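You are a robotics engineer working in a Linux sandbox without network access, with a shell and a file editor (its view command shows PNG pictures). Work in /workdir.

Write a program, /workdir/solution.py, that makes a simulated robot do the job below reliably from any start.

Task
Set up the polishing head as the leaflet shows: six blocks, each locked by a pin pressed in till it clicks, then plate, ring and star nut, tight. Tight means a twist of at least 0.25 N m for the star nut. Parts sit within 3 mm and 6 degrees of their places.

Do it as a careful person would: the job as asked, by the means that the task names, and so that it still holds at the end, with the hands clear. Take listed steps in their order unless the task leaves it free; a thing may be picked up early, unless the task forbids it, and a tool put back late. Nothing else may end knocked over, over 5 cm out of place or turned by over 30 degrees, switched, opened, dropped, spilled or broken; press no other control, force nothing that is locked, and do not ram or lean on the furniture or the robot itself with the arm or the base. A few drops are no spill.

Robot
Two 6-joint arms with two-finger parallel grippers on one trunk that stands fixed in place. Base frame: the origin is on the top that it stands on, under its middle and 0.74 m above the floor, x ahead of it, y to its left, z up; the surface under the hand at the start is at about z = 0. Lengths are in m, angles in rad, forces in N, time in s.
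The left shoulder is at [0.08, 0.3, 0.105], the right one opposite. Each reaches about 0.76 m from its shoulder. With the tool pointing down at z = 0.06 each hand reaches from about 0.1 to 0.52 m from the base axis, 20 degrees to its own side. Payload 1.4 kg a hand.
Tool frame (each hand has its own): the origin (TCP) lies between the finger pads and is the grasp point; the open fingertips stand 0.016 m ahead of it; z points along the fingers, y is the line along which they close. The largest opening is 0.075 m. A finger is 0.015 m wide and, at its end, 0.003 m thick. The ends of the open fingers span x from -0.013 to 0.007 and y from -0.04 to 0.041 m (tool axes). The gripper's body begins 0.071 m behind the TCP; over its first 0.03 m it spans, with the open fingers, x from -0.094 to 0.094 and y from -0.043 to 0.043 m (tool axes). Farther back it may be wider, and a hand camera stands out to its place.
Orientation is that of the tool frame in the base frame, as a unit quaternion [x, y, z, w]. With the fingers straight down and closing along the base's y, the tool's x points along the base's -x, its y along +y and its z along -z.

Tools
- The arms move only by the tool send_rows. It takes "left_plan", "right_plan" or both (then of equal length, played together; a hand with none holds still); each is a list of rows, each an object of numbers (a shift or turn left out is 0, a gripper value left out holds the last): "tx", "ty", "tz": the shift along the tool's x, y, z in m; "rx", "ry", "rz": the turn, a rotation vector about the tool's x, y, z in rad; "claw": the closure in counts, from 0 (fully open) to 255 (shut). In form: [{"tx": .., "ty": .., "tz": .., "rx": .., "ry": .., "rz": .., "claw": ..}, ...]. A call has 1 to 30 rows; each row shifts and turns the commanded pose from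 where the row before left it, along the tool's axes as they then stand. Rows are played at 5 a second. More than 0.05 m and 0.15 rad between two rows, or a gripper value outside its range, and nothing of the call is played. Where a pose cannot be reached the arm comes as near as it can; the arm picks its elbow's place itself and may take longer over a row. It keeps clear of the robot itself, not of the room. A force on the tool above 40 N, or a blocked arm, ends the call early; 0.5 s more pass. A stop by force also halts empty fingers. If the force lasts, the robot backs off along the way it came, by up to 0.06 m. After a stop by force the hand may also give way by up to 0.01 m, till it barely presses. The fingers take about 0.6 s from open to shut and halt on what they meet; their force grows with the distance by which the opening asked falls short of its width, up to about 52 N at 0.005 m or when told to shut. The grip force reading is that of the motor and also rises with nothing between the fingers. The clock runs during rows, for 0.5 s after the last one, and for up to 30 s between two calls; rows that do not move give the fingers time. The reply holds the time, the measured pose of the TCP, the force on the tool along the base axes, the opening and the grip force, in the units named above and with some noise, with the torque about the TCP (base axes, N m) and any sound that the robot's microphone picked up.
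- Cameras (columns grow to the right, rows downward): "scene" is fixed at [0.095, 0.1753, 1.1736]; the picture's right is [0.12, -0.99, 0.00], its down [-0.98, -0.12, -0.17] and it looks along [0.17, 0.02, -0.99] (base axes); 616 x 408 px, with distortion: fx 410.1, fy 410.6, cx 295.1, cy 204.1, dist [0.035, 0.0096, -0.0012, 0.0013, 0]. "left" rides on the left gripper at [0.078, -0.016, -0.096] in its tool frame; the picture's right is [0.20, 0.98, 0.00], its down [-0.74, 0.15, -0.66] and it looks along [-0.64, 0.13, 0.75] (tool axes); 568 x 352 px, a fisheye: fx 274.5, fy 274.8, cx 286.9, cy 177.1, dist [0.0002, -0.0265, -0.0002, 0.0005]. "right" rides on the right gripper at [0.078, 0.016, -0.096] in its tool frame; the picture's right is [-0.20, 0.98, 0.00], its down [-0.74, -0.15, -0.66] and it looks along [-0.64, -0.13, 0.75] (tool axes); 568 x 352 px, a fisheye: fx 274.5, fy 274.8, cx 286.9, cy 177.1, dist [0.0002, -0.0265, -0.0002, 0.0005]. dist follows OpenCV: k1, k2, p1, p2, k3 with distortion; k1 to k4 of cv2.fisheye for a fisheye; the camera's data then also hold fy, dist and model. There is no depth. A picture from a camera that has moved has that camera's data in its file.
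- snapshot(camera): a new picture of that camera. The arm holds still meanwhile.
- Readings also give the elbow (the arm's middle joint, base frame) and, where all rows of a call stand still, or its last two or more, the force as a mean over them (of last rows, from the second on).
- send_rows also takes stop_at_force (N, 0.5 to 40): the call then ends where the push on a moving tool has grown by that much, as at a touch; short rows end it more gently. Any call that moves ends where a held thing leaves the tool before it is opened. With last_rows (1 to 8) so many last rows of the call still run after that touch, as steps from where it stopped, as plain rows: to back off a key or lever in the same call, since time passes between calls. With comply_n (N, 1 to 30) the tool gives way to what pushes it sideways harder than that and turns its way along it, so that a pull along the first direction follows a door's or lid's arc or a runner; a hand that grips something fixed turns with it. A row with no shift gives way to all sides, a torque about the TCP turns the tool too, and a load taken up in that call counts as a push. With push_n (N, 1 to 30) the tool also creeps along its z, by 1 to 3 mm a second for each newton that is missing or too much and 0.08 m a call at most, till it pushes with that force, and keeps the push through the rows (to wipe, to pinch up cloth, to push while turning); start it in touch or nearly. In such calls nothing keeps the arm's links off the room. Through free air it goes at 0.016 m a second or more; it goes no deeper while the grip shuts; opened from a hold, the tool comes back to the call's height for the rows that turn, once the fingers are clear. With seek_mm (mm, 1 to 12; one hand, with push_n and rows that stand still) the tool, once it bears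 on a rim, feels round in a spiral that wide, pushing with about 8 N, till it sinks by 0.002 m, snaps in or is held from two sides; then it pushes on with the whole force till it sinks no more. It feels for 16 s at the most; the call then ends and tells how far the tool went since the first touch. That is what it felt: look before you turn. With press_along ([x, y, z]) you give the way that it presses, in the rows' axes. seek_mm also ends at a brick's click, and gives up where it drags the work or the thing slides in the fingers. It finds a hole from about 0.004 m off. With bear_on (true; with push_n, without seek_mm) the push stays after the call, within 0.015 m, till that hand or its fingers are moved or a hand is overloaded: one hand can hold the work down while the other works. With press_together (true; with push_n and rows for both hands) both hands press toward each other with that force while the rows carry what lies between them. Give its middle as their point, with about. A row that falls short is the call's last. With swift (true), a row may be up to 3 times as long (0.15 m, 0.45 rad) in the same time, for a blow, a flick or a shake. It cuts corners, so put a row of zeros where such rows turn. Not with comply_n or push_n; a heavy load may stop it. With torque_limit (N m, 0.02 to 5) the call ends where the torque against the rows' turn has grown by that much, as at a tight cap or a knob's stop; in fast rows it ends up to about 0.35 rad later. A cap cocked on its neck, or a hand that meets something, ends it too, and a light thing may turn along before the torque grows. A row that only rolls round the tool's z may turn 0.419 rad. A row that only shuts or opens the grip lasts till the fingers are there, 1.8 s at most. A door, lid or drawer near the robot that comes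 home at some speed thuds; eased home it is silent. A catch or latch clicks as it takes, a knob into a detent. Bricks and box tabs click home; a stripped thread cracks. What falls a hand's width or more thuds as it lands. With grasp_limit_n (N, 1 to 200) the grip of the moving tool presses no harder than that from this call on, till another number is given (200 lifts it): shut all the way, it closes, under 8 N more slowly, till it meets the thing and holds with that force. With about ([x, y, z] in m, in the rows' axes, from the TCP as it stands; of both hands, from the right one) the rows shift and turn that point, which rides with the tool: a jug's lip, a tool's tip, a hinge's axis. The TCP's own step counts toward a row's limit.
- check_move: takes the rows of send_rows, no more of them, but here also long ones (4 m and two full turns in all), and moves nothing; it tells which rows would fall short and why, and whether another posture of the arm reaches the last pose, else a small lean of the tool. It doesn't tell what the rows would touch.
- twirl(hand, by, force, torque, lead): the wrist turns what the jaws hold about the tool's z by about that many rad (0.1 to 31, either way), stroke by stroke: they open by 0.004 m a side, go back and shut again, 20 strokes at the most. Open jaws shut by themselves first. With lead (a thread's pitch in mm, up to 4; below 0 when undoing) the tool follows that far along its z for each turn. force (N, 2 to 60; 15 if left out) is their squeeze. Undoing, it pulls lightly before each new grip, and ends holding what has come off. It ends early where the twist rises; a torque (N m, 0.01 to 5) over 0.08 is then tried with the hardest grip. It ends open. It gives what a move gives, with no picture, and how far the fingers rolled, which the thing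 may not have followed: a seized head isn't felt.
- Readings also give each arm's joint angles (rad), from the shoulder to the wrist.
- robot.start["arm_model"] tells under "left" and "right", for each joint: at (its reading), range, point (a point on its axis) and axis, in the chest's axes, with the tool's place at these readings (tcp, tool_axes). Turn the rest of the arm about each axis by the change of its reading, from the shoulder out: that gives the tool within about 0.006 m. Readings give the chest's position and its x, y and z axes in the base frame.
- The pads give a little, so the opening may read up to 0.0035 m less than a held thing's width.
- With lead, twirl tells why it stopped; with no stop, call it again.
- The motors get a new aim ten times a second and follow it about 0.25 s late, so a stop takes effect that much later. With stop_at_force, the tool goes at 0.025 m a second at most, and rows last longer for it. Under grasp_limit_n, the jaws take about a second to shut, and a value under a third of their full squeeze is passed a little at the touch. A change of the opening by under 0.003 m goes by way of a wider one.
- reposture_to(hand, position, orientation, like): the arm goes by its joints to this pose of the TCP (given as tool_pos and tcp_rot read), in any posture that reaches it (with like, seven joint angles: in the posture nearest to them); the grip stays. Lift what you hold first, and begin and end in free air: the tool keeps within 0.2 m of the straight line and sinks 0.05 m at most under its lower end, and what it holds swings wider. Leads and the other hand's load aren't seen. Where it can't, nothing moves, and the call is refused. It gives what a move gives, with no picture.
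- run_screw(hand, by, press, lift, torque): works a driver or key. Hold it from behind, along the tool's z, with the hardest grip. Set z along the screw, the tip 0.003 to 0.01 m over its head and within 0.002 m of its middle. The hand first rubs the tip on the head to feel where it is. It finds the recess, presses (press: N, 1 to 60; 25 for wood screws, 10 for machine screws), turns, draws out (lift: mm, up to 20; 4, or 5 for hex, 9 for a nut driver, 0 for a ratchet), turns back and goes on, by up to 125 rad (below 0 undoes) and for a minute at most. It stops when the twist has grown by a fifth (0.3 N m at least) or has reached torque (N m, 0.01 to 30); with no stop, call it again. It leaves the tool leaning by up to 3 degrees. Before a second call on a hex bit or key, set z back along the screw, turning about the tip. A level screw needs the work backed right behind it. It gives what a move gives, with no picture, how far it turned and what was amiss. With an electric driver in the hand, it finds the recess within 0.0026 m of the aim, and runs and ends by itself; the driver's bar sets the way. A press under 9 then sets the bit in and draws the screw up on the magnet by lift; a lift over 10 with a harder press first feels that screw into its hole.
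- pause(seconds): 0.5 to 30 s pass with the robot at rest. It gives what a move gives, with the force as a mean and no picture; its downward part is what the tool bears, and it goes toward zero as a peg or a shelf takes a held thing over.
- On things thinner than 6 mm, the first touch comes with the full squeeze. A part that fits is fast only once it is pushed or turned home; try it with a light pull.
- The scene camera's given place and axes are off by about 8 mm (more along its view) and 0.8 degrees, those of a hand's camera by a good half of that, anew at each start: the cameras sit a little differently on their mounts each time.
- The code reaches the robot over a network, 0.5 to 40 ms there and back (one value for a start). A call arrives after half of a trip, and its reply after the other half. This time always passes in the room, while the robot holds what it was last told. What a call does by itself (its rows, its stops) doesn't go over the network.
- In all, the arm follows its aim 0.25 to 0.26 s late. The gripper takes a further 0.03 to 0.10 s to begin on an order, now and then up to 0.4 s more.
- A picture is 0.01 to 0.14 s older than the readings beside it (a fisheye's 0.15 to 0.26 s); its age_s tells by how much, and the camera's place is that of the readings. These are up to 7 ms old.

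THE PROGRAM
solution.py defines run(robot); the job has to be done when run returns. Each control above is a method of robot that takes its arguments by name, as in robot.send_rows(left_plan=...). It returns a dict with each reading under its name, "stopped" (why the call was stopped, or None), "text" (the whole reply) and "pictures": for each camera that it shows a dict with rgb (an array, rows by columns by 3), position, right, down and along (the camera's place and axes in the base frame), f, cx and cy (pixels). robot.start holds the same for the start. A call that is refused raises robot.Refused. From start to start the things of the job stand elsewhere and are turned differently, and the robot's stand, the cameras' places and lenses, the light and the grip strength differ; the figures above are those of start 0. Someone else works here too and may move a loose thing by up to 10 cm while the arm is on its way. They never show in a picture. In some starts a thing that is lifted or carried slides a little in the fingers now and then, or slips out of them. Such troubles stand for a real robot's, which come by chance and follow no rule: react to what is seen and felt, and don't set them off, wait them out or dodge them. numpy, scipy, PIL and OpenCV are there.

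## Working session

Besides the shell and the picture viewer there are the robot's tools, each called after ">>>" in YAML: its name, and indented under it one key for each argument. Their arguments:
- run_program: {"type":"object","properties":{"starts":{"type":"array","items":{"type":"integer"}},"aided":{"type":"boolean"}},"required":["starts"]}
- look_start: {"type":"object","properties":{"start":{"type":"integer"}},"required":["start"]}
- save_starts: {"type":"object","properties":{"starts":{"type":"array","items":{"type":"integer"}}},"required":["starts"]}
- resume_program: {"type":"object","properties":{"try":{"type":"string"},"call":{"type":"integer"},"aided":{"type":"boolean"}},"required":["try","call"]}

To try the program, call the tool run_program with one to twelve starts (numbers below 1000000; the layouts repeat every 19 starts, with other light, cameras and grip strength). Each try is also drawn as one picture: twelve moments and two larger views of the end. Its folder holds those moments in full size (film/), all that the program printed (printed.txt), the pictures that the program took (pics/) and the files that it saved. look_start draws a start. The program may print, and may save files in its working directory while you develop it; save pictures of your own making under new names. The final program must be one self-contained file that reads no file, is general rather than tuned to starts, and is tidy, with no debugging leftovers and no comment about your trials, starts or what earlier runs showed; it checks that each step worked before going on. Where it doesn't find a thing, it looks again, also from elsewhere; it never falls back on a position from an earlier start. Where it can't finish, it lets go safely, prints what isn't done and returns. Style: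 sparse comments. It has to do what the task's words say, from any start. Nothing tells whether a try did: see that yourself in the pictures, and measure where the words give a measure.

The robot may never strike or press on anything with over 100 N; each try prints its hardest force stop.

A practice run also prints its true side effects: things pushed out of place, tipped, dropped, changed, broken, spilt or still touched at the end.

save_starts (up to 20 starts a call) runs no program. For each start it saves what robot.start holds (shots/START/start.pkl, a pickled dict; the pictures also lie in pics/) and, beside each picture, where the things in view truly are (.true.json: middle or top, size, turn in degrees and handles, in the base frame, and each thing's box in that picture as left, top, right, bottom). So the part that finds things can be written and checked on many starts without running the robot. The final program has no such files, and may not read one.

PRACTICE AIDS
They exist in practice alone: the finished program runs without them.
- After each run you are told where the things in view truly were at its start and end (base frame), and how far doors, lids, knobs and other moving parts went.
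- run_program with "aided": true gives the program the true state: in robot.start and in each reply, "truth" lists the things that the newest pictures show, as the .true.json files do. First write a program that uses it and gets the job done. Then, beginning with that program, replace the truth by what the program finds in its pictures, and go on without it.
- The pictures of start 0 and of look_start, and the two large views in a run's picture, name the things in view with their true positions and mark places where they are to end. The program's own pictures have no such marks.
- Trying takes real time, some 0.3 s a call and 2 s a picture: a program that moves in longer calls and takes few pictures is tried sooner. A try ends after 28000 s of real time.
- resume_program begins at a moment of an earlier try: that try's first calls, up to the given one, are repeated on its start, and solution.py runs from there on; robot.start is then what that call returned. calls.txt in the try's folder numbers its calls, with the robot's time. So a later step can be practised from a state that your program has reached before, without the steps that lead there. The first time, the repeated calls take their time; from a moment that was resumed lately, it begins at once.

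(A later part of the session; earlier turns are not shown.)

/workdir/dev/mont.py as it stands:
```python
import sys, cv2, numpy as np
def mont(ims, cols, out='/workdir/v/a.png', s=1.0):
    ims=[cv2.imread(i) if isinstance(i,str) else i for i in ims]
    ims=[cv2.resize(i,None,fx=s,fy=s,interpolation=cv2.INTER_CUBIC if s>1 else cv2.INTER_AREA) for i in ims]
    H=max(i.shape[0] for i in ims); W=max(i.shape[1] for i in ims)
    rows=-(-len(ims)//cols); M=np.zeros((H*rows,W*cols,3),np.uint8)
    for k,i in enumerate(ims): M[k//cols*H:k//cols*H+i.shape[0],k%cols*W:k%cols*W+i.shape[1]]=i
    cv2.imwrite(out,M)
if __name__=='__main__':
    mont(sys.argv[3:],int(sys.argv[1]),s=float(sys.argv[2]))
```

```bash
cd /workdir; cat src/b_vision.py; cat dev/lib.py; cat dev/shapes.py
```

```text
# ---------------------------------------------------------------- pictures

# Weights on red, green and blue that are high inside a surface of that finish and low around it.
FINISH = {
    'blue': (-1.0, 0.0, 1.0), 'steel': (1.0, 0.0, -1.0), 'red': (1.0, -0.8, -0.2), 'yellow': (0.5, 0.4, -0.9),
    'black': (-0.33, -0.34, -0.33), 'grey': (-0.9, -0.3, 0.7),
}


class View:
    """One picture with its lens; points are given in the camera's frame."""

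    def __init__(self, picture):
        self.rgb = np.asarray(picture['rgb'], np.float32)[..., :3]
        self.h, self.w = self.rgb.shape[:2]
        U, _, V = np.linalg.svd(np.c_[picture['right'], picture['down'], picture['along']])
        self.given = frame(U @ V, picture['position'])
        self.f = np.array([picture['f'], picture.get('fy', picture['f'])], float)
        self.c = np.array([picture['cx'], picture['cy']], float)
        self.k = np.r_[np.asarray(picture.get('dist', ()), float), np.zeros(5)]
        self.fisheye = picture.get('model') == 'fisheye'

    def project(self, X):
        k = self.k
        if self.fisheye:
            r = np.hypot(X[:, 0], X[:, 1]) + 1e-12
            t = np.arctan2(r, X[:, 2])
            u = t * t
            return X[:, :2] * (t * (1 + u * (k[0] + u * (k[1] + u * (k[2] + u * k[3])))) / r)[:, None] * self.f + self.c
        x, y = (X[:, :2] / np.maximum(X[:, 2:], 0.02)).T
        u = x * x + y * y
        g = 1 + u * (k[0] + u * (k[1] + u * k[4]))
        return np.c_[x * g + 2 * k[2] * x * y + k[3] * (u + 2 * x * x),
                     y * g + 2 * k[3] * x * y + k[2] * (u + 2 * y * y)] * self.f + self.c

    def rays(self, uv):
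        uv = np.asarray(uv, float).reshape(-1, 2)
        m, k = (uv - self.c) / self.f, self.k
        if self.fisheye:
            d = np.linalg.norm(m, axis=1) + 1e-12
            t = d
            for _ in range(8):
                u = t * t
                t = d / (1 + u * (k[0] + u * (k[1] + u * (k[2] + u * k[3]))))
            return np.c_[m * (np.sin(t) / d)[:, None], np.cos(t)]
        X = np.c_[m, np.ones(len(m))]
        for _ in range(6):
            X[:, :2] += (uv - self.project(X)) / self.f
        return unit(X)

    def shows(self, X, border=4):
        uv = self.project(X)
        inside = (uv > border).all(1) & (uv < [self.w - 1 - border, self.h - 1 - border]).all(1)
        return inside & (unit(X)[:, 2] > 0.5)

    def colours(self, uv):
        flat = uv.reshape(-1, uv.shape[-2], 2).astype(np.float32)
        out = cv2.remap(self.rgb, flat[..., 0], flat[..., 1], cv2.INTER_CUBIC, borderMode=cv2.BORDER_REPLICATE)
        return out.reshape(uv.shape[:-1] + (3,))

    def find_edges(self, uv, normal, weights, reach):
        """Offset along each normal to where the weighted colour falls most steeply, and that fall."""
        s = np.arange(-reach - 1.5, reach + 1.51, 0.5)
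        along = np.c_[-normal[:, 1], normal[:, 0]][:, None]
        at = uv[:, None] + s[None, :, None] * normal[:, None]
        profile = np.einsum('ijk,ik->ij', sum(self.colours(at + k * along) for k in (-1, 0, 1)) / 3, weights)
        fall, s = profile[:, :-3] - profile[:, 3:], (s[:-3] + s[3:]) / 2
        a, b, c = fall[:, :-2], fall[:, 1:-1], fall[:, 2:]
        merit = b * ((b >= a) & (b > c)) * np.exp(-0.5 * (s[1:-1] / (reach + 0.5)) ** 2)
        k, i = np.arange(len(uv)), merit.argmax(1)
        a, b, c = a[k, i], b[k, i], c[k, i]
        return s[i + 1] + np.clip(0.25 * (a - c) / np.minimum(a - 2 * b + c, -1e-6), -0.25, 0.25), b * (merit[k, i] > 0)


class Piece:
    """A convex solid. Its outline is matched where it lies at or above the height `above`."""

    def __init__(self, points, finish=None, above=-1.0, hole=False):
        self.points, self.finish, self.above, self.hole = np.asarray(points, float), finish, above, hole
        self.planes = np.unique(ConvexHull(self.points).equations.round(7), axis=0)
        self.centre = (self.points.min(0) + self.points.max(0)) / 2
        self.radius = np.linalg.norm(self.points - self.centre, axis=1).max()

    def outline(self, eye, spacing):
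        """Points on the outline seen from the eye, with their tangents and outward directions."""
        n = self.planes[np.argmax(self.planes[:, :3] @ eye + self.planes[:, 3]), :3]
        d = self.points - eye
        a = unit(np.cross(n, [0.36, 0.48, 0.8]))
        flat = d / np.maximum(-d @ n, 1e-4)[:, None] @ np.c_[a, np.cross(n, a)]
        i = cv2.convexHull(((flat - flat.mean(0)) * 1000).astype(np.float32), returnPoints=False)[:, 0]
        j = np.roll(i, -1)
        arc = np.linalg.norm(unit(d[j]) - unit(d[i]), axis=1) + 1e-9
        ends = np.cumsum(arc)
        s = np.arange(spacing / 2, ends[-1], spacing)
        k = np.searchsorted(ends, s)
        left = (ends[k] - s) / arc[k]
        out = unit(np.cross(d[i], d[j]))
        out *= -np.sign(out @ (self.points.mean(0) - eye))[:, None]
        corners = ends[(out * np.roll(out, -1, 0)).sum(1) < 0.75]
        smooth = (abs(wrap(s[:, None] - corners, ends[-1])) > 0.006).all(1)
        X = self.points[i[k]] * left[:, None] + self.points[j[k]] * (1 - left[:, None])
        keep = smooth & (X[:, 2] >= self.above - 1e-6)
        self.last = (i[k][keep], j[k][keep], left[keep])
        return X[keep], unit(self.points[j[k]] - self.points[i[k]])[keep], out[k][keep]

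    def entry(self, eye, directions):
        """Distance from the eye at which each ray enters the solid, infinite for a miss."""
        to = self.centre - eye
        along = directions @ to
        near = np.flatnonzero((to @ to - along ** 2 < self.radius ** 2) & (along > -self.radius))
        t = np.full(len(directions), np.inf)
        if len(near):
            slope = directions[near] @ self.planes[:, :3].T
            hit = -(self.planes[:, :3] @ eye + self.planes[:, 3]) / np.where(abs(slope) < 1e-9, 1e-9, slope)
            enter = np.where(slope < 0, hit, 0).max(1)
            t[near] = np.where(enter < np.where(slope >= 0, hit, np.inf).min(1), enter, np.inf)
        return t

    def gap(self, X):
        """Lower bound of the distance from points to the solid, negative inside."""
        return (X @ self.planes[:, :3].T + self.planes[:, 3]).max(1)


def placed(pieces, T):
    return [(piece, T) for piece in pieces]


def edge_samples(view, T, pieces, scene, spacing=3.0, clearance=2.5):
    """Outline points of the pieces at pose T that are in view and hidden by nothing in the scene."""
    eye = inv(T)[:3, 3]
    shown = [piece for piece in pieces if piece.finish and not (piece.hole and eye[2] < piece.centre[2] + 0.02)]
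    parts = [piece.outline(eye, spacing / view.f[0]) for piece in shown]
    X, tangent, out = (np.vstack(column) for column in zip(*parts))
    owner = np.concatenate([np.full(len(part[0]), k) for k, part in enumerate(parts)])
    Y = apply(T, X)
    ok = view.shows(Y)
    index = np.flatnonzero(ok)
    X, Y, tangent, out, owner = X[ok], Y[ok], tangent[ok] @ T[:3, :3].T, out[ok] @ T[:3, :3].T, owner[ok]
    n, depth = len(X), np.linalg.norm(Y, axis=1)
    rays = np.vstack([unit(unit(Y) + k * clearance / view.f[0] * out) for k in (-1, 1)])
    finish = np.array([piece.finish for piece in shown])[owner]
    hole = np.array([piece.hole for piece in shown])[owner]
    ok = np.ones(n, bool)
    for piece, P in placed(pieces, T) + scene:
        if piece.hole:
            continue
        t = piece.entry(inv(P)[:3, 3], rays @ P[:3, :3])
        other = owner != (shown.index(piece) if P is T and piece in shown else -1)
        front = np.minimum(t[:n], t[n:]) < depth * (1 - 0.02 * hole) - 2.5 * MM
        ok &= ~(other & (front | ((finish == piece.finish) & np.isfinite(t[n:]) & ~hole)))
    Y, tangent, out = Y[ok], tangent[ok], out[ok]
    uv = view.project(Y)
    step = unit(view.project(Y + 1e-4 * tangent) - uv)
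    normal = np.c_[-step[:, 1], step[:, 0]]
    normal *= np.sign((normal * (view.project(Y + 1e-4 * out) - uv)).sum(1))[:, None]
    return SimpleNamespace(X=X[ok], uv=uv, normal=normal, tangent=tangent, out=out, finish=finish[ok], hole=hole[ok],
                           index=index[ok], shown=shown)


def match_edges(view, samples, reach, least=7.0):
    """Model points that found an edge, and the planes through the camera on which these edges lie."""
    if len(samples.X) == 0:
        return np.zeros(0, bool), np.zeros((0, 3))
    weights = np.array([FINISH[name] for name in samples.finish])
    offset, fall = view.find_edges(samples.uv, samples.normal, weights, reach)
    planes = unit(np.cross(view.rays(samples.uv + offset[:, None] * samples.normal), samples.tangent))
    planes *= np.sign((planes * samples.out).sum(1))[:, None]
    return fall > least, planes


def fit_pose(view, pieces, T0, spread, scene=(), reaches=(6, 3, 2), start=None):
    """Pose in the camera's frame that lays the outlines on the picture's edges.

    spread: what the guess T0 may be off by, as six deviations or a covariance in the thing's own frame."""
    spread = np.asarray(spread, float)
    W = np.diag(spread ** -2.0) if spread.ndim == 1 else np.linalg.inv(spread)
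    T = T0 if start is None else start
    fit = SimpleNamespace(T=T, share=0.0, count=0, seen=0, info=np.zeros((6, 6)), strain=0.0)
    for reach in reaches:
        samples = edge_samples(view, T, pieces, list(scene), 3.0 if reach < 8 else 5.0)
        found, planes = match_edges(view, samples, reach)
        if found.sum() < 8:
            return fit
        X, planes, scale = samples.X[found], planes[found], max(0.45, reach / 3.5)
        for step in range(5):
            Y = apply(T, X)
            gain = view.f[0] / np.linalg.norm(Y, axis=1)
            r = (planes * Y).sum(1) * gain
            local = planes @ T[:3, :3]
            J = np.c_[local, np.cross(X, local)] * gain[:, None]
            soft = scale * (2 if step < 2 else 1)
            w = 0.25 / scale ** 2 / (1 + (r / soft) ** 2) ** 1.5
            info = J.T @ (J * w[:, None])
            T = T @ twist(-np.linalg.solve(info + W, J.T @ (w * r) + W @ untwist(inv(T0) @ T)))
    good = abs(r) < 0.9
    off = untwist(inv(T0) @ T)
    return SimpleNamespace(T=T, share=good.sum() / len(found), count=int(good.sum()), seen=len(found), info=info,
                           strain=float(np.sqrt(off @ W @ off)), samples=samples, found=found, planes=planes, r=r)


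import glob, pickle, os, sys
for _f in sorted(glob.glob('/workdir/src/[a-z]_*.py')): exec(compile(open(_f).read(), _f, 'exec'))
from mont import mont
np.set_printoptions(precision=3, suppress=True, linewidth=170)
def reading(r, h): return frame(Rotation.from_quat(r[h + '_tcp_rot']).as_matrix(), r[h + '_tool_pos'])
def load(run):
    L = pickle.load(open(glob.glob(f'/workdir/runs/{run}*/log.pkl')[0], 'rb')); out = []
    for n, k, r in L:
        if 'left_tool_pos' in r: last = r
        if n == 'snapshot':
            v = View(r['pictures'][k['camera']]); v.hand = k['camera']; v.r = last; v.truth = r.get('truth'); out.append(v)
    return out, L[0][2].get('truth')
def draw(v, fits, s=2.0, crop=None, gamma=1.0):
    im = cv2.resize((255 * (v.rgb[..., ::-1] / 255) ** gamma).astype(np.uint8), None, fx=s, fy=s, interpolation=cv2.INTER_CUBIC)
    U = []
    for f in fits:
        if not hasattr(f, 'samples'): continue
        good = np.zeros(len(f.found), bool); good[np.flatnonzero(f.found)[abs(f.r) < .9]] = True
        uv = v.project(apply(f.T, f.samples.X)); U.append(uv)
        for u, g in zip(uv, good): cv2.circle(im, tuple(((u + .5) * s - .5).round().astype(int).tolist()), 1, (0, 255, 0) if g else (255, 0, 255), -1)
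    if crop and U:
        c = (np.vstack(U).mean(0) * s).astype(int); im = cv2.copyMakeBorder(im, crop, crop, crop, crop, 0)[c[1] + crop // 2:c[1] + crop // 2 + crop, c[0] + crop // 2:c[0] + crop // 2 + crop]
    return im
def bundle(make, g, free, obs, rounds=3, reach=(3, 2), verbose=True):
    """obs: list of [view, T, spread, scene, arg]; make(g, arg) -> pieces"""
    for rnd in range(rounds):
        A = np.eye(len(free)) * 1e-2; b = np.zeros(len(free)); cache = {}; R = []
        for o in obs:
            v, T, spread, scene, arg = o[:5]
            if arg not in cache: cache[arg] = (make(g, arg), [make({**g, k: g[k] + 0.01}, arg) for k in free])
            P, Ps = cache[arg]
            if len(o) == 5: o.append(T)
            f = fit_pose(v, P, o[5], spread, scene, reach, start=T); o[1] = f.T; o[6:] = [f]
            if f.count < 15: continue
            idx = [P.index(p) for p in f.samples.shown]
            def pts(Q): return np.vstack([Q[k].points[P[k].last[0]] * P[k].last[2][:, None] + Q[k].points[P[k].last[1]] * (1 - P[k].last[2][:, None]) for k in idx])[f.samples.index][f.found]
            X = pts(P); Y = apply(f.T, X); gain = v.f[0] / np.linalg.norm(Y, axis=1); r = (f.planes * Y).sum(1) * gain; loc = f.planes @ f.T[:3, :3]
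            J = np.c_[loc, np.cross(X, loc)] * gain[:, None]; Jg = np.stack([((pts(Q) - X) * loc).sum(1) * gain / .01 for Q in Ps], 1)
            sc = max(.45, reach[-1] / 3.5); w = .25 / sc ** 2 / (1 + (r / sc) ** 2) ** 1.5; W = np.diag(np.array(spread) ** -2.)
            Hi = np.linalg.inv(J.T @ (J * w[:, None]) + W); B = Jg.T @ (J * w[:, None])
            A += Jg.T @ (Jg * w[:, None]) - B @ Hi @ B.T; b += Jg.T @ (w * r) - B @ Hi @ (J.T @ (w * r) + W @ untwist(inv(o[5]) @ f.T)); R.append(r)
        x = np.clip(-np.linalg.solve(A, b) * 1.3, -1.5, 1.5)
        for k, d in zip(free, x): g[k] += d
    if verbose: print({k: round(float(v), 2) for k, v in g.items()}, 'med', np.median(abs(np.concatenate(R))).round(3), 'sd', np.sqrt(np.diag(np.linalg.inv(A))).round(2), 'share', np.round([o[6].share for o in obs], 2))
    return g
def turned(profile, n=40, at=(0, 0)):
    a = np.arange(n) * 2 * np.pi / n
    return np.vstack([np.c_[at[0] + r * np.cos(a), at[1] + r * np.sin(a), np.full(n, z)] for r, z in profile]) * MM
from lib import *
def prism(x0, w0, x1, w1, z0, z1): return np.array([[x, s * w, z] for x, w in ((x0, w0), (x1, w1)) for s in (-1, 1) for z in (z0, z1)]) * MM
GH = {'R': 143.0, 'rs': 129.81, 'zs': 11.17, 'ro': 8.97, 'rh': 3.95, 'hub': 43.31, 'zh': 7.35, 'x1': 52.25, 'y1': 21.2, 'x2': 117.92, 'y2': 27.24, 'w': 3.57, 'zr': 8.67, 'zb': -10., 'st': 5., 'zt': 50.}
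def head(g, arg=None):
    P = [Piece(turned([(g['R'], 0), (g['R'], g['zb'])], 120), 'blue', 0), Piece(turned([(g['hub'], 0), (g['hub'], g['zh'])], 60), 'steel', g['zh'] * MM), Piece(turned([(g['st'], 0), (g['st'], g['zt'])], 16), 'steel' if arg else None, 0.02)]
    for i in range(6):
        A = upright([0, 0, 0], i * np.pi / 3)
        P.append(Piece(apply(A, turned([(g['ro'], 0), (g['ro'], g['zs'])], 32, (g['rs'], 0))), 'steel', g['zs'] * MM))
        P.append(Piece(apply(A, turned([(g['rh'], g['zs'] - .01), (g['rh'], g['zs'])], 24, (g['rs'], 0))), 'black', hole=True))
        for s in (-1, 1):
            P.append(Piece(apply(A, np.array([[x, s * y + k * g['w'] / 2, z] for x, y in ((g['x1'], g['y1']), (g['x2'], g['y2'])) for k in (-1, 1) for z in (0, g['zr'])]) * MM), 'steel', g['zr'] * MM))
    return P
GB = dict(L=38., wi=18., wo=25., t=8., xi=-28., xo=28., si=16., so=20., xit=-28., xot=28., sit=16., sot=20., h=58.)
def block(g, arg=None):
    return [Piece(prism(-g['L'], g['wi'], g['L'], g['wo'], 0, g['t']), 'black'),
            Piece(np.vstack([prism(g['xi'], g['si'], g['xo'], g['so'], g['t'], g['t'])[::2], prism(g['xit'], g['sit'], g['xot'], g['sot'], g['h'], g['h'])[::2]]), 'red')]
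GP = dict(peg=3.5, z0=9., z1=11., z2=14., rc=13.5, rb=9., rk=9., h=33.5, bev=1.5)
def pin(g, arg=None):
    return [Piece(turned([(g['peg'], 0), (g['peg'], g['z0'])], 16)), Piece(turned([(g['rc'], g['z0']), (g['rc'], g['z1']), (g['rb'], g['z2'])]), 'yellow'),
            Piece(turned([(g['rb'], g['z2']), (g['rk'], g['h'] - g['bev']), (g['rk'] - .3 * g['bev'], g['h'] - .3 * g['bev']), (g['rk'] - g['bev'], g['h'])]), 'yellow')]
def fingers_rough(v):
    mount = inv(reading(v.r, v.hand)) @ v.given; w = v.r[v.hand + '_grip_width'] * 500
    return [(Piece(np.array([[x, s * (w + y), z] for x, y, z in [(10, -5, 22), (10, 8, 22), (-8, -5, 22), (-8, 8, 22), (10, -5, -60), (10, 32, -60), (-70, -5, -60), (-70, 32, -60)]]) * MM), inv(mount)) for s in (-1, 1)]
def calibrate(vs, H, hand):
    mount = inv(reading(vs[0].r, hand)) @ vs[0].given
    def cam(x, v): return fk(ik(reading(v.r, hand), hand) + x[:6], hand) @ mount @ twist(x[6:12])
    def res(x): return np.r_[np.concatenate([untwist(inv(cam(x, v)) @ H @ inv(v.T)) / ([.0008] * 3 + [.004] * 3) for v in vs]), x[:6] / .04, x[6:9] / .004, x[9:] / .008]
    x = least_squares(res, np.zeros(12)).x
    return lambda v: cam(x, v)
GH.update({'rs': 129.74, 'zs': 11.26, 'ro': 9.02, 'rh': 4.0, 'hub': 43.33, 'zh': 7.41, 'x1': 52.17, 'y1': 21.18, 'x2': 117.88, 'y2': 27.23, 'w': 3.56, 'zr': 8.76, 'st': 5.85, 'zt': 47.27})
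GPL = dict(R=51., t=4., rb=16., h=16., rh=6.5)
def plate(g, arg=None):
    return [Piece(turned([(g['R'], 0), (g['R'], g['t'])], 64), 'grey'), Piece(turned([(g['rb'], g['t']), (g['rb'], g['h'])])), Piece(turned([(g['rh'], g['h'] - .01), (g['rh'], g['h'])], 24), 'black', hole=True)]
GR = dict(R=20., h=11., rh=6.5)
def ring(g, arg=None):
    return [Piece(turned([(g['R'], 0), (g['R'], g['h'])], 48), 'yellow'), Piece(turned([(g['rh'], g['h'] - .01), (g['rh'], g['h'])], 24), 'black', hole=True)]
GN = dict(R=17., h=16., rl=16.5, r=4.5, rh=6.)
def nut(g, arg=None):
    return [Piece(turned([(g['R'], 0), (g['R'], g['h'])], 48), 'black'), Piece(turned([(g['rh'], g['h'] - .01), (g['rh'], g['h'])], 24), 'black', hole=True)] + [Piece(turned([(g['r'], 0), (g['r'], g['h'] - .7), (g['r'] - .7, g['h'])], 20, (g['rl'] * np.cos(a), g['rl'] * np.sin(a))), 'black') for a in np.arange(6) * np.pi / 3]
GF = dict(xf=6., xf2=6., zt=16., xb0=-5., t0=2.5, y0=0., z1=-10., xb1=-20., t1=7., y1=0., z2=-28., xb2=-30., t2=13., z3=-52., xb3=-50., t3=24., y3=0.)
def fingers(g, w):
    P = []
    xf = lambda z: g['xf'] + (g['xf2'] - g['xf']) * (g['zt'] - z) / 68
    yi = lambda z: g['y0'] + (g['y3'] - g['y0']) * (g['zt'] - z) / 68
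    lv = [(g['zt'], g['xb0'], g['t0']), (g['z1'], g['xb1'], g['t1']), (g['z2'], g['xb2'], g['t2']), (g['z3'], g['xb3'], g['t3'])]
    for s in (-1, 1):
        for a, b in zip(lv, lv[1:]):
            P.append(Piece(np.array([[x, s * (w * 500 + y), z] for z, xb, t in (a, b) for x, y in ((xf(z), yi(z)), (xf(z), t), (xb, yi(z)), (xb, yi(z) + (t - yi(z)) * .6))]) * MM, 'black', -.048))
    return P
GF = dict(xf=6., xf2=6., zt=16., xb0=-4., t0=1.6, y0=0., z1=-8., xb1=-18., t1=6., z2=-28., xb2=-31., t2=12., z3=-50., xb3=-46., t3=21., y3=3.)
```

View /workdir/start0/pics/000_scene.png

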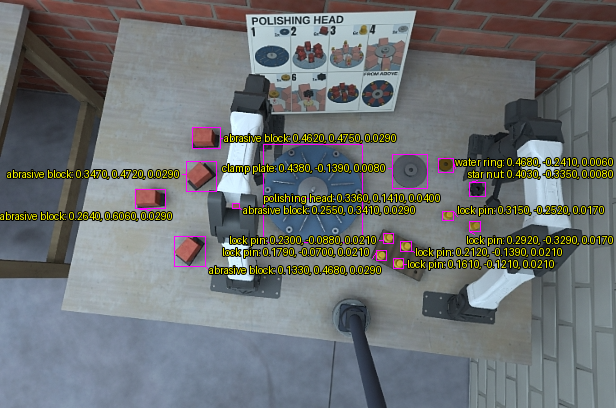

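```bash
cd /workdir; cat dev/ba5.py; cat dev/lib0.py; cat dev/e4.py; cat dev/mont.py; ls shots/0 shots/0/pics; cat shots/0/pics/*scene*.true.json | head -c 3000
```

```text
from shapes import *
sp = np.array([.004] * 3 + [.008] * 3); W = np.diag(sp ** -2.)
MO = {'left': np.array([.0781, -.0162, -.0959, -.600, -.489, 1.304]), 'right': np.array([.0781, .0162, -.0959, -.515, -.632, 1.690])}
groups = []
for i in range(19):
    d = pickle.load(open(f'../shots/{i}/start.pkl', 'rb'))
    for h in SIDE: groups.append([h, None, [(View(d['pictures'][h]), .075)]])
vs, _ = load('004')
for h in SIDE: groups.append([h, None, [(v, round(v.r[h + '_grip_width'], 4)) for v in vs[38:50] if v.hand == h]])
g = dict(GF); free = [k for k in g if k not in ('zt', 'z2', 'z3')]
for G in groups: G[1] = fit_pose(G[2][-1][0], fingers(g, .075), inv(twist(MO[G[0]])), sp, (), (25, 18, 12, 8)).T
for reach in (8, 6, 5, 4, 3, 3, 2, 2, 2, 2, 2, 2):
    A = np.eye(len(free)) * .05; b = .05 * np.array([g[k] - GF[k] for k in free]); cache = {}; keep = []; R = []
    for G in groups:
        T = G[1]; Js, Jgs, rs = [], [], []
        for v, w in G[2]:
            if w not in cache: cache[w] = (fingers(g, w), [fingers({**g, k: g[k] + .01}, w) for k in free])
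            P, Ps = cache[w]; S = edge_samples(v, T, P, [], 2.); found, planes = match_edges(v, S, reach); planes = planes[found]
            def pts(Q): return np.vstack([Q[k].points[P[k].last[0]] * P[k].last[2][:, None] + Q[k].points[P[k].last[1]] * (1 - P[k].last[2][:, None]) for k in range(len(P))])[S.index][found]
            X = pts(P); Y = apply(T, X); gain = v.f[0] / np.linalg.norm(Y, axis=1); loc = planes @ T[:3, :3]
            rs.append((planes * Y).sum(1) * gain); Js.append(np.c_[loc, np.cross(X, loc)] * gain[:, None]); Jgs.append(np.stack([((pts(Q) - X) * loc).sum(1) * gain / .01 for Q in Ps], 1))
        r, J, Jg = np.concatenate(rs), np.vstack(Js), np.vstack(Jgs); sc = max(.45, reach / 3.5); w = .25 / sc ** 2 / (1 + (r / sc) ** 2) ** 1.5 * (3 if len(rs) > 1 else 1)
        Hi = np.linalg.inv(J.T @ (J * w[:, None]) + W); B = Jg.T @ (J * w[:, None]); c = J.T @ (w * r) + W @ untwist(twist(MO[G[0]]) @ T)
        A += Jg.T @ (Jg * w[:, None]) - B @ Hi @ B.T; b += Jg.T @ (w * r) - B @ Hi @ c; keep.append((Hi, B, c)); R.append(r)
    x = -np.linalg.solve(A, b)
    for k, d in zip(free, x): g[k] += d
    for G, (Hi, B, c) in zip(groups, keep): G[1] = G[1] @ twist(-Hi @ (c + B.T @ x))
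print({k: round(float(v), 2) for k, v in g.items()}, np.median(abs(np.concatenate(R))), np.mean(abs(np.concatenate(R)) < .9), np.sqrt(np.diag(np.linalg.inv(A))).round(2))
E = np.array([untwist(twist(MO[G[0]]) @ G[1]) * ([1000] * 3 + [57.3] * 3) for G in groups]); print(E[:38].mean(0), E[:38].std(0))
for G, e in zip(groups[-2:], E[-2:]):
    print('shared', e, untwist(inv(twist(MO[G[0]])) @ inv(G[1])) * ([1000] * 3 + [57.3] * 3))
    for v, w in G[2]:
        f = fit_pose(v, fingers(g, w), inv(twist(MO[G[0]])), sp, (), (4, 2, 2), start=G[1]); print(w, untwist(twist(MO[G[0]]) @ f.T) * ([1000] * 3 + [57.3] * 3), f.share)
v, w = groups[-1][2][-1]; f = fit_pose(v, fingers(g, w), groups[-1][1], sp, (), (2,))
mont([draw(v, [f], 2.6, None, .6)[330:, 300:1230]], 1)
import numpy as np, cv2, pickle, time
from scipy.spatial.transform import Rotation as Rot
np.set_printoptions(precision=4, suppress=True, linewidth=160)
DOWN = np.diag([-1.0, 1.0, -1.0])
def rot(v): return cv2.Rodrigues(np.asarray(v, float))[0]
def rotvec(R): return Rot.from_matrix(R).as_rotvec()
def frame(R, p):
    T = np.eye(4); T[:3, :3] = R; T[:3, 3] = p; return T
def inv(T): return frame(T[:3, :3].T, -T[:3, :3].T @ T[:3, 3])
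def tool(p, yaw, tilt=0.0): return frame(rot([0, 0, yaw]) @ rot([0, -tilt, 0]) @ DOWN, p)
def pose(r, s): return frame(Rot.from_quat(r[s + '_tcp_rot']).as_matrix(), r[s + '_tool_pos'])
def rows_between(A, B, step=0.03, turn=0.12):
    d = B[:3, 3] - A[:3, 3]; w = rotvec(A[:3, :3].T @ B[:3, :3])
    n = max(1, int(np.ceil(max(np.linalg.norm(d) / step, np.linalg.norm(w) / turn))))
    rows = []
    for i in range(n):
        R = A[:3, :3] @ rot(w * i / n)
        t = R.T @ d / n
        rows.append(dict(zip(('tx', 'ty', 'tz', 'rx', 'ry', 'rz'), map(float, np.r_[t, w / n]))))
    return rows
LOG = []
class Dev:
    def __init__(s, robot):
        s.robot = robot; s.r = robot.start; s.cmd = {h: pose(s.r, h) for h in ('left', 'right')}
        LOG.append(('start', {}, robot.start))
    def call(s, name, **kw):
        t = time.time()
        r = getattr(s.robot, name)(**kw); LOG.append((name, kw, r))
        if 'left_tool_pos' in r: s.r = r
        return r
    def go(s, h, T, step=0.03, **kw):
        rows = rows_between(s.cmd[h], T, step)
        for i in range(0, len(rows), 30):
            r = s.call('send_rows', **{h + '_plan': rows[i:i + 30]}, **kw)
        s.cmd[h] = T
        P = pose(r, h)
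        print(h, 't', r['t'], 'to', T[:3, 3], 'err mm', (P[:3, 3] - T[:3, 3]) * 1000, 'deg', np.degrees(rotvec(P[:3, :3] @ T[:3, :3].T)).round(2), 'F', r[h + '_ft_force'], r['stopped'], list(r.get('pictures', {})))
        return r
    def snap(s, c): return s.call('snapshot', camera=c)
    def save(s): pickle.dump(LOG, open('log.pkl', 'wb'))
SIDE = {'left': 1.0, 'right': -1.0}
UPPER, FORE, DROP = 0.264, 0.2522, 0.074
WRIST_TO_TCP = np.array([0.044, 0.0, 0.1662])
LOW = np.array([-2.58, -1.53, 0.035, -1.535, -1.535, -2.059])
HIGH = np.array([2.58, 2.05, 3.05, 1.535, 1.535, 2.059])
def rx(a): c, s = np.cos(a), np.sin(a); return np.array([[1, 0, 0], [0, c, -s], [0, s, c]])
def ry(a): c, s = np.cos(a), np.sin(a); return np.array([[c, 0, s], [0, 1, 0], [-s, 0, c]])
def rz(a): c, s = np.cos(a), np.sin(a); return np.array([[c, -s, 0], [s, c, 0], [0, 0, 1]])
def joints(r, h):
    q = r[h + '_joint angles']; s = SIDE[h]
    return np.array([-s * q[0], q[1], q[3], q[4], s * (q[5] - np.pi / 2), s * q[6]])
def fk(q, h):
    A = rz(q[0]); p = np.array([0.06, 0.3 * SIDE[h], 0.105]) + A @ [0.02, 0, 0]
    p = p + A @ ry(q[1]) @ [0, 0, UPPER]
    p = p + A @ ry(q[1] + q[2] - 0.2403) @ [0, 0, FORE]
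    A = A @ ry(q[1] + q[2] + q[3] - np.pi)
    p = p + A @ [0, 0, -DROP]
    R = A @ rx(q[4]) @ rz(q[5]) @ DOWN
    return frame(R, p + R @ WRIST_TO_TCP)
def ik(T, h):
    R = T[:3, :3]; w = T[:3, 3] - R @ WRIST_TO_TCP - [0.06, 0.3 * SIDE[h], 0.105]
    q0 = np.arctan2(w[1], w[0]); M = rz(-q0) @ R @ DOWN
    pitch = np.arctan2(M[0, 2], M[2, 2]); q4 = -np.arcsin(np.clip(M[1, 2], -1, 1)); q5 = np.arctan2(M[1, 0], M[1, 1])
    x = np.hypot(w[0], w[1]) - 0.02 + DROP * np.sin(pitch); z = w[2] + DROP * np.cos(pitch)
    c = (x * x + z * z - UPPER ** 2 - FORE ** 2) / (2 * UPPER * FORE)
    if abs(c) > 1: return None
    bend = np.arccos(c); q1 = np.arctan2(x, z) - np.arctan2(FORE * np.sin(bend), UPPER + FORE * c)
    q2 = bend + 0.2403
    return np.array([q0, q1, q2, pitch + np.pi - q1 - q2, q4, q5])
def margin(T, h):
    q = ik(T, h)
    return -9 if q is None else min((q - LOW).min(), (HIGH - q).min())
def run(robot):
    d = Dev(robot)
    try: main(robot, d)
    finally: d.save()
def main(robot, d):
    tr = robot.start['truth']
    def extra(r): return [l for l in r['text'].split('\n') if not l.startswith(('left_','right_','chest','t:'))]
    def show(tag, h, r):
        P = pose(r, h); print(tag, r['t'], P[:3, 3], 'dq', np.degrees(joints(r, h) - ik(d.cmd[h], h)).round(2), r[h + '_ft_force'], r['stopped'], extra(r))
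    def jgo(h, T, still=2, **kw):
        a, b = ik(d.cmd[h], h), ik(T, h)
        n = int(max(np.abs(a - b).max() / 0.08, 1))
        rows = []
        P = d.cmd[h]
        for i in range(1, n + 1):
            Q = fk(a + (b - a) * i / n, h); rows += rows_between(P, Q, 0.045, 0.14); P = Q
        rows += [{}] * still
        for i in range(0, len(rows), 30): r = d.call('send_rows', **{h + '_plan': rows[i:i + 30]}, **kw)
        d.cmd[h] = T
        if 'out of reach' in r['text']: show('SHORT', h, r); rep(h, T)
        return r
    def rep(h, T):
        r = d.call('reposture_to', hand=h, position=T[:3, 3].tolist(), orientation=Rot.from_matrix(T[:3, :3]).as_quat().tolist()); d.cmd[h] = T; show('reposture', h, r)
    def at(n): return [np.array(t['centre']) for t in tr if t['name'] == n]
    H = at('polishing head')[0]
    T = tool([0.39, 0.29, 0.15], 0, 0.1)
    t0 = time.time(); rep('left', T); rep('left', T); print(time.time() - t0)
    t0 = time.time(); r = robot.check_move(left_plan=[{'tx': 0.02}, {'tx': 0.3}]); print(r['text'], list(r), time.time() - t0)
    r = robot.check_move(left_plan=[{'tx': 0.02}]); print(r['text'])
    T = tool([H[0] - .05, H[1] + .05, 0.12], -0.8, 0.2); jgo('left', T); d.snap('left')
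    q = ik(T, 'left'); sg = np.array([.5, 1, -1, 1, 1, 1])
    for s in [1] * 5 + [-1] * 9 + [1] * 8:
        q = q + np.radians(0.5) * sg * s; jgo('left', fk(q, 'left')); d.snap('left'); LOG[-1][2]['qcmd'] = q
    jgo('left', tool([0.33, 0.3, 0.15], 0, 0.1))
    h = 'right'
    rep(h, tool([0.39, -0.29, 0.15], 0, 0.1))
    def look(h, c, z, yaw, tilt, back=0.0):
        p = np.array([c[0], c[1], z]) - back * np.array([np.cos(yaw), np.sin(yaw), 0]); T = tool(p, yaw, tilt)
        if margin(T, h) < 0.03: print('skip', c, yaw, tilt); return
        jgo(h, T); d.snap(h)
    look(h, H, 0.14, 0.8, 0.2, 0.08); look(h, H, 0.14, 1.6, 0.2, 0.08); look(h, H, 0.14, 0.0, 0.2, 0.08)
    for c in [at('lock pin')[5], at('lock pin')[3], at('star nut')[0], at('water ring')[0], at('clamp plate')[0]]:
        y0 = np.arctan2(c[1] + .3, c[0] - .06)
        look(h, c, 0.11, y0, 0.1, -0.02)
        for z, tilt, back in ((0.065, 0.02, 0.0), (0.065, 0.35, 0.005), (0.06, 0.6, 0.02)): look(h, c, z, y0, tilt, back)
        jgo(h, tool([c[0], c[1], 0.11], y0, 0.2))
    jgo(h, tool([0.36, -0.38, 0.1], 0, 0.1)); r = d.call('send_rows', right_plan=[{'claw': 255}]); show('shut', h, r)
    r = jgo(h, tool([0.36, -0.38, 0.04], 0, 0.0)); show('low', h, r)
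    r = d.call('send_rows', right_plan=[{'tz': 0.005}] * 10, stop_at_force=6); show('touch', h, r)
    r = d.call('send_rows', right_plan=[{}] * 3); show('still', h, r)
    r = d.call('send_rows', right_plan=[{}] * 10, push_n=10); show('push10', h, r)
    r = d.call('send_rows', right_plan=[{}] * 3); show('still', h, r)
    r = d.call('send_rows', right_plan=[{}] * 10, push_n=25); show('push25', h, r)
    r = d.call('send_rows', right_plan=[{}] * 3); show('still', h, r)
    for k in range(5): r = d.call('send_rows', right_plan=[{'tz': 0.002}] * 2); show('deeper', h, r)
    r = d.call('send_rows', right_plan=[{'tz': -0.01}] * 5 + [{}] * 2); show('up', h, r)
    d.save()
import sys, cv2, numpy as np
def mont(ims, cols, out='/workdir/v/a.png', s=1.0):
    ims=[cv2.imread(i) if isinstance(i,str) else i for i in ims]
    ims=[cv2.resize(i,None,fx=s,fy=s,interpolation=cv2.INTER_CUBIC if s>1 else cv2.INTER_AREA) for i in ims]
    H=max(i.shape[0] for i in ims); W=max(i.shape[1] for i in ims)
    rows=-(-len(ims)//cols); M=np.zeros((H*rows,W*cols,3),np.uint8)
    for k,i in enumerate(ims): M[k//cols*H:k//cols*H+i.shape[0],k%cols*W:k%cols*W+i.shape[1]]=i
    cv2.imwrite(out,M)
if __name__=='__main__':
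    mont(sys.argv[3:],int(sys.argv[1]),s=float(sys.argv[2]))
shots/0:
pics
start.pkl

shots/0/pics:
000_left.json
000_left.png
000_left.true.json
000_right.json
000_right.png
000_right.true.json
000_scene.json
000_scene.png
000_scene.true.json
{"time_s": 0.0, "things": [{"name": "polishing head", "centre": [0.336, 0.141, 0.04], "size": [0.286, 0.286, 0.079], "yaw": -85.0, "tilt": 0, "foot_top_z": [0.0, 0.079], "box": [263, 144, 362, 242]}, {"name": "abrasive block", "centre": [0.255, 0.341, 0.029], "size": [0.076, 0.05, 0.058], "yaw": 178.0, "tilt": 0, "foot_top_z": [0.0, 0.058], "box": [232, 203, 239, 208]}, {"name": "abrasive block", "centre": [0.133, 0.468, 0.029], "size": [0.076, 0.05, 0.058], "yaw": 149.0, "tilt": 0, "foot_top_z": [0.0, 0.058], "box": [174, 236, 205, 266]}, {"name": "abrasive block", "centre": [0.264, 0.606, 0.029], "size": [0.076, 0.05, 0.058], "yaw": 96.0, "tilt": 0, "foot_top_z": [0.0, 0.058], "box": [135, 189, 165, 208]}, {"name": "abrasive block", "centre": [0.408, 0.356, 0.029], "size": [0.076, 0.05, 0.058], "yaw": 40.0, "tilt": 0, "foot_top_z": [0.0, 0.058]}, {"name": "abrasive block", "centre": [0.347, 0.472, 0.029], "size": [0.076, 0.05, 0.058], "yaw": -40.0, "tilt": 0, "foot_top_z": [0.0, 0.058], "box": [186, 161, 216, 191]}, {"name": "abrasive block", "centre": [0.462, 0.475, 0.029], "size": [0.076, 0.05, 0.058], "yaw": 94.0, "tilt": 0, "foot_top_z": [0.0, 0.058], "box": [192, 127, 220, 148]}, {"name": "clamp plate", "centre": [0.438, -0.139, 0.008], "size": [0.102, 0.102, 0.016], "yaw": -13.0, "tilt": 0, "foot_top_z": [0.0, 0.016], "box": [392, 154, 427, 188]}, {"name": "water ring", "centre": [0.468, -0.241, 0.006], "size": [0.04, 0.04, 0.011], "yaw": -103.0, "tilt": 0, "foot_top_z": [0.0, 0.011], "box": [438, 158, 453, 172]}, {"name":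 "lock pin", "centre": [0.179, -0.07, 0.021], "size": [0.027, 0.027, 0.034], "yaw": -109.0, "tilt": 0, "foot_top_z": [0.005, 0.038], "box": [376, 250, 386, 260]}, {"name": "lock pin", "centre": [0.161, -0.121, 0.021], "size": [0.027, 0.027, 0.034], "yaw": -109.0, "tilt": 0, "foot_top_z": [0.005, 0.038], "box": [393, 258, 403, 268]}, {"name": "lock pin", "centre": [0.292, -0.329, 0.017], "size": [0.027, 0.027, 0.034], "yaw": -169.0, "tilt": 0, "foot_top_z": [0.0, 0.034], "box": [469, 221, 480, 231]}, {"name": "lock pin", "centre": [0.23, -0.088, 0.021], "size": [0.027, 0.027, 0.034], "yaw": -109.0, "tilt": 0, "foot_top_z": [0.005, 0.038], "box": [383, 233, 393, 243]}, {"name": "lock pin", "centre": [0.212, -0.139, 0.021], "size": [0.027, 0.027, 0.034], "yaw": -109.0, "tilt": 0, "foot_top_z": [0.005, 0.038], "box": [400, 241, 411, 251]}, {"name": "lock pin", "centre": [0.315, -0.252, 0.017], "size": [0.027, 0.027, 0.034], "yaw": 117.0, "tilt": 0, "foot_top_z": [0.0, 0.034], "box": [442, 211, 453, 220]}, {"name": "star nut", "centre": [0.403, -0.335, 0.008], "size": [0.042, 0.038, 0.016], "yaw": -25.0, "tilt": 0, "foot_top_z": [0.0, 0.016], "box": [469, 182, 485, 196]}]}
```

```bash
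cd /workdir; ls runs/007_start10/pics | head -100 | tr '\n' ' '; ls runs/007_start10; cat runs/007_start10/printed.txt | tail -30 | cut -c1-260; python3 dev/mont.py 3 1.0 $(ls runs/007_start10/pics/*right.png | sed -n '2,13p')
```

```text
000_left.json 000_left.png 000_right.json 000_right.png 000_scene.json 000_scene.png 006_left.json 006_left.png 009_left.json 009_left.png 011_left.json 011_left.png 013_left.json 013_left.png 015_left.json 015_left.png 017_left.json 017_left.png 020_left.json 020_left.png 022_left.json 022_left.png 024_left.json 024_left.png 026_left.json 026_left.png 028_left.json 028_left.png 031_left.json 031_left.png 033_left.json 033_left.png 035_left.json 035_left.png 037_left.json 037_left.png 039_left.json 039_left.png 042_left.json 042_left.png 044_left.json 044_left.png 046_left.json 046_left.png 048_left.json 048_left.png 050_left.json 050_left.png 053_left.json 053_left.png 055_left.json 055_left.png 060_right.json 060_right.png 062_right.json 062_right.png 065_right.json 065_right.png 067_right.json 067_right.png 069_right.json 069_right.png 072_right.json 072_right.png 074_right.json 074_right.png 078_right.json 078_right.png 080_right.json 080_right.png 082_right.json 082_right.png 084_right.json 084_right.png 088_right.json 088_right.png 090_right.json 090_right.png 093_right.json 093_right.png 095_right.json 095_right.png 099_right.json 099_right.png 101_right.json 101_right.png 103_right.json 103_right.png 106_right.json 106_right.png 109_right.json 109_right.png 112_right.json 112_right.png 114_right.json 114_right.png 116_right.json 116_right.png calls.txt
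film
film.png
log.pkl
pics
printed.txt
solution.py
reposture 0.8 [0.3939 0.2911 0.1476] dq [ 0.4   1.28 -1.11  0.25 -0.66 -0.62] [3.7, 1.0, 2.6] None []
reposture 1.6 [0.3936 0.291  0.15  ] dq [ 0.4   0.88 -1.11  0.25 -0.55 -0.62] [4.0, 0.3, 2.4] None []
1.6409950256347656
left hand would fall short: row 2 (row 2: the arm would meet the robot's body; short by 0.054 m and 0.0 rad; no clear posture reaches the last pose from here) ['stopped', 'text', 'left hand would fall short', 'truth', 'pictures'] 0.3139197826385498
every row is in reach
reposture 33.1 [ 0.3905 -0.2901  0.1496] dq [-0.23  1.16 -1.39  1.34  0.38  0.62] [4.8, 0.3, 3.4] None []
shut 96.2 [ 0.3659 -0.3823  0.0981] dq [ 0.05  1.48 -1.36 -0.03 -0.45 -0.55] [5.1, -1.2, 1.1] None ["right joints allow a turn about the tool's z of: [2.443, -1.92]"]
low 97.6 [ 0.3618 -0.3821  0.0478] dq [-0.49 -0.48 -1.26  1.13  0.27  0.03] [0.9, 0.0, 2.1] None ["right joints allow a turn about the tool's z of: [2.443, -1.92]"]
touch 100.1 [ 0.3613 -0.3804  0.0159] dq [-0.09  1.41  3.73 -5.75  0.1  -0.09] [-2.2, -0.2, 0.4] stopped in row 10 (right hand): the force on the tool changed by as much as was asked; the commanded pose now lies on the row's line, as far along as the tool got 
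still 101.2 [ 0.3611 -0.3802  0.016 ] dq [-0.09  1.41  3.73 -5.75  0.1  -0.09] [-1.7, 0.9, -0.1] None ["right joints allow a turn about the tool's z of: [2.443, -1.92]"]
push10 103.7 [ 0.3617 -0.3804  0.015 ] dq [-0.03  1.47  3.84 -6.03  0.1  -0.09] [2.0, 0.2, 12.9] None ["right joints allow a turn about the tool's z of: [2.443, -1.92]"]
still 104.8 [ 0.3617 -0.3804  0.015 ] dq [-0.03  1.47  3.84 -6.03  0.1  -0.09] [1.2, -0.6, 11.8] None ["right joints allow a turn about the tool's z of: [2.443, -1.92]"]
push25 107.3 [ 0.3608 -0.3806  0.0135] dq [-0.03  1.18  4.53 -6.72 -0.13 -0.2 ] [1.9, 0.5, 26.2] None ["right joints allow a turn about the tool's z of: [2.443, -1.92]"]
still 108.4 [ 0.3608 -0.3806  0.0135] dq [-0.03  1.18  4.53 -6.72 -0.13 -0.2 ] [1.4, -0.5, 25.6] None ["right joints allow a turn about the tool's z of: [2.443, -1.92]"]
deeper 109.3 [ 0.3604 -0.3805  0.013 ] dq [ 0.09  1.18  4.64 -6.72 -0.18 -0.2 ] [1.1, 0.1, 26.6] None ["right joints allow a turn about the tool's z of: [2.443, -1.92]"]
deeper 110.2 [ 0.3595 -0.38    0.0122] dq [ 0.09  1.18  4.87 -6.84 -0.3  -0.31] [0.2, -0.7, 29.2] None ["right joints allow a turn about the tool's z of: [2.443, -1.92]"]
deeper 111.2 [ 0.3589 -0.38    0.0115] dq [ 0.09  1.3   4.93 -6.84 -0.3  -0.31] [0.2, 1.5, 30.5] None ["right joints allow a turn about the tool's z of: [2.443, -1.92]"]
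deeper 112.1 [ 0.3587 -0.38    0.01  ] dq [ 0.09  1.59  4.93 -6.95 -0.3  -0.31] [0.9, 0.7, 31.6] None ["right joints allow a turn about the tool's z of: [2.443, -1.92]"]
deeper 113.0 [ 0.3585 -0.3797  0.009 ] dq [ 0.31  1.82  4.93 -6.95 -0.58 -0.37] [1.3, 1.4, 34.0] None ["right joints allow a turn about the tool's z of: [2.443, -1.92]"]
up 114.9 [ 0.3611 -0.3812  0.0152] dq [ 0.09  1.01  4.47 -6.66 -0.58 -0.37] [0.0, 0.5, 8.2] None ["right joints allow a turn about the tool's z of: [2.443, -1.92]"]
```

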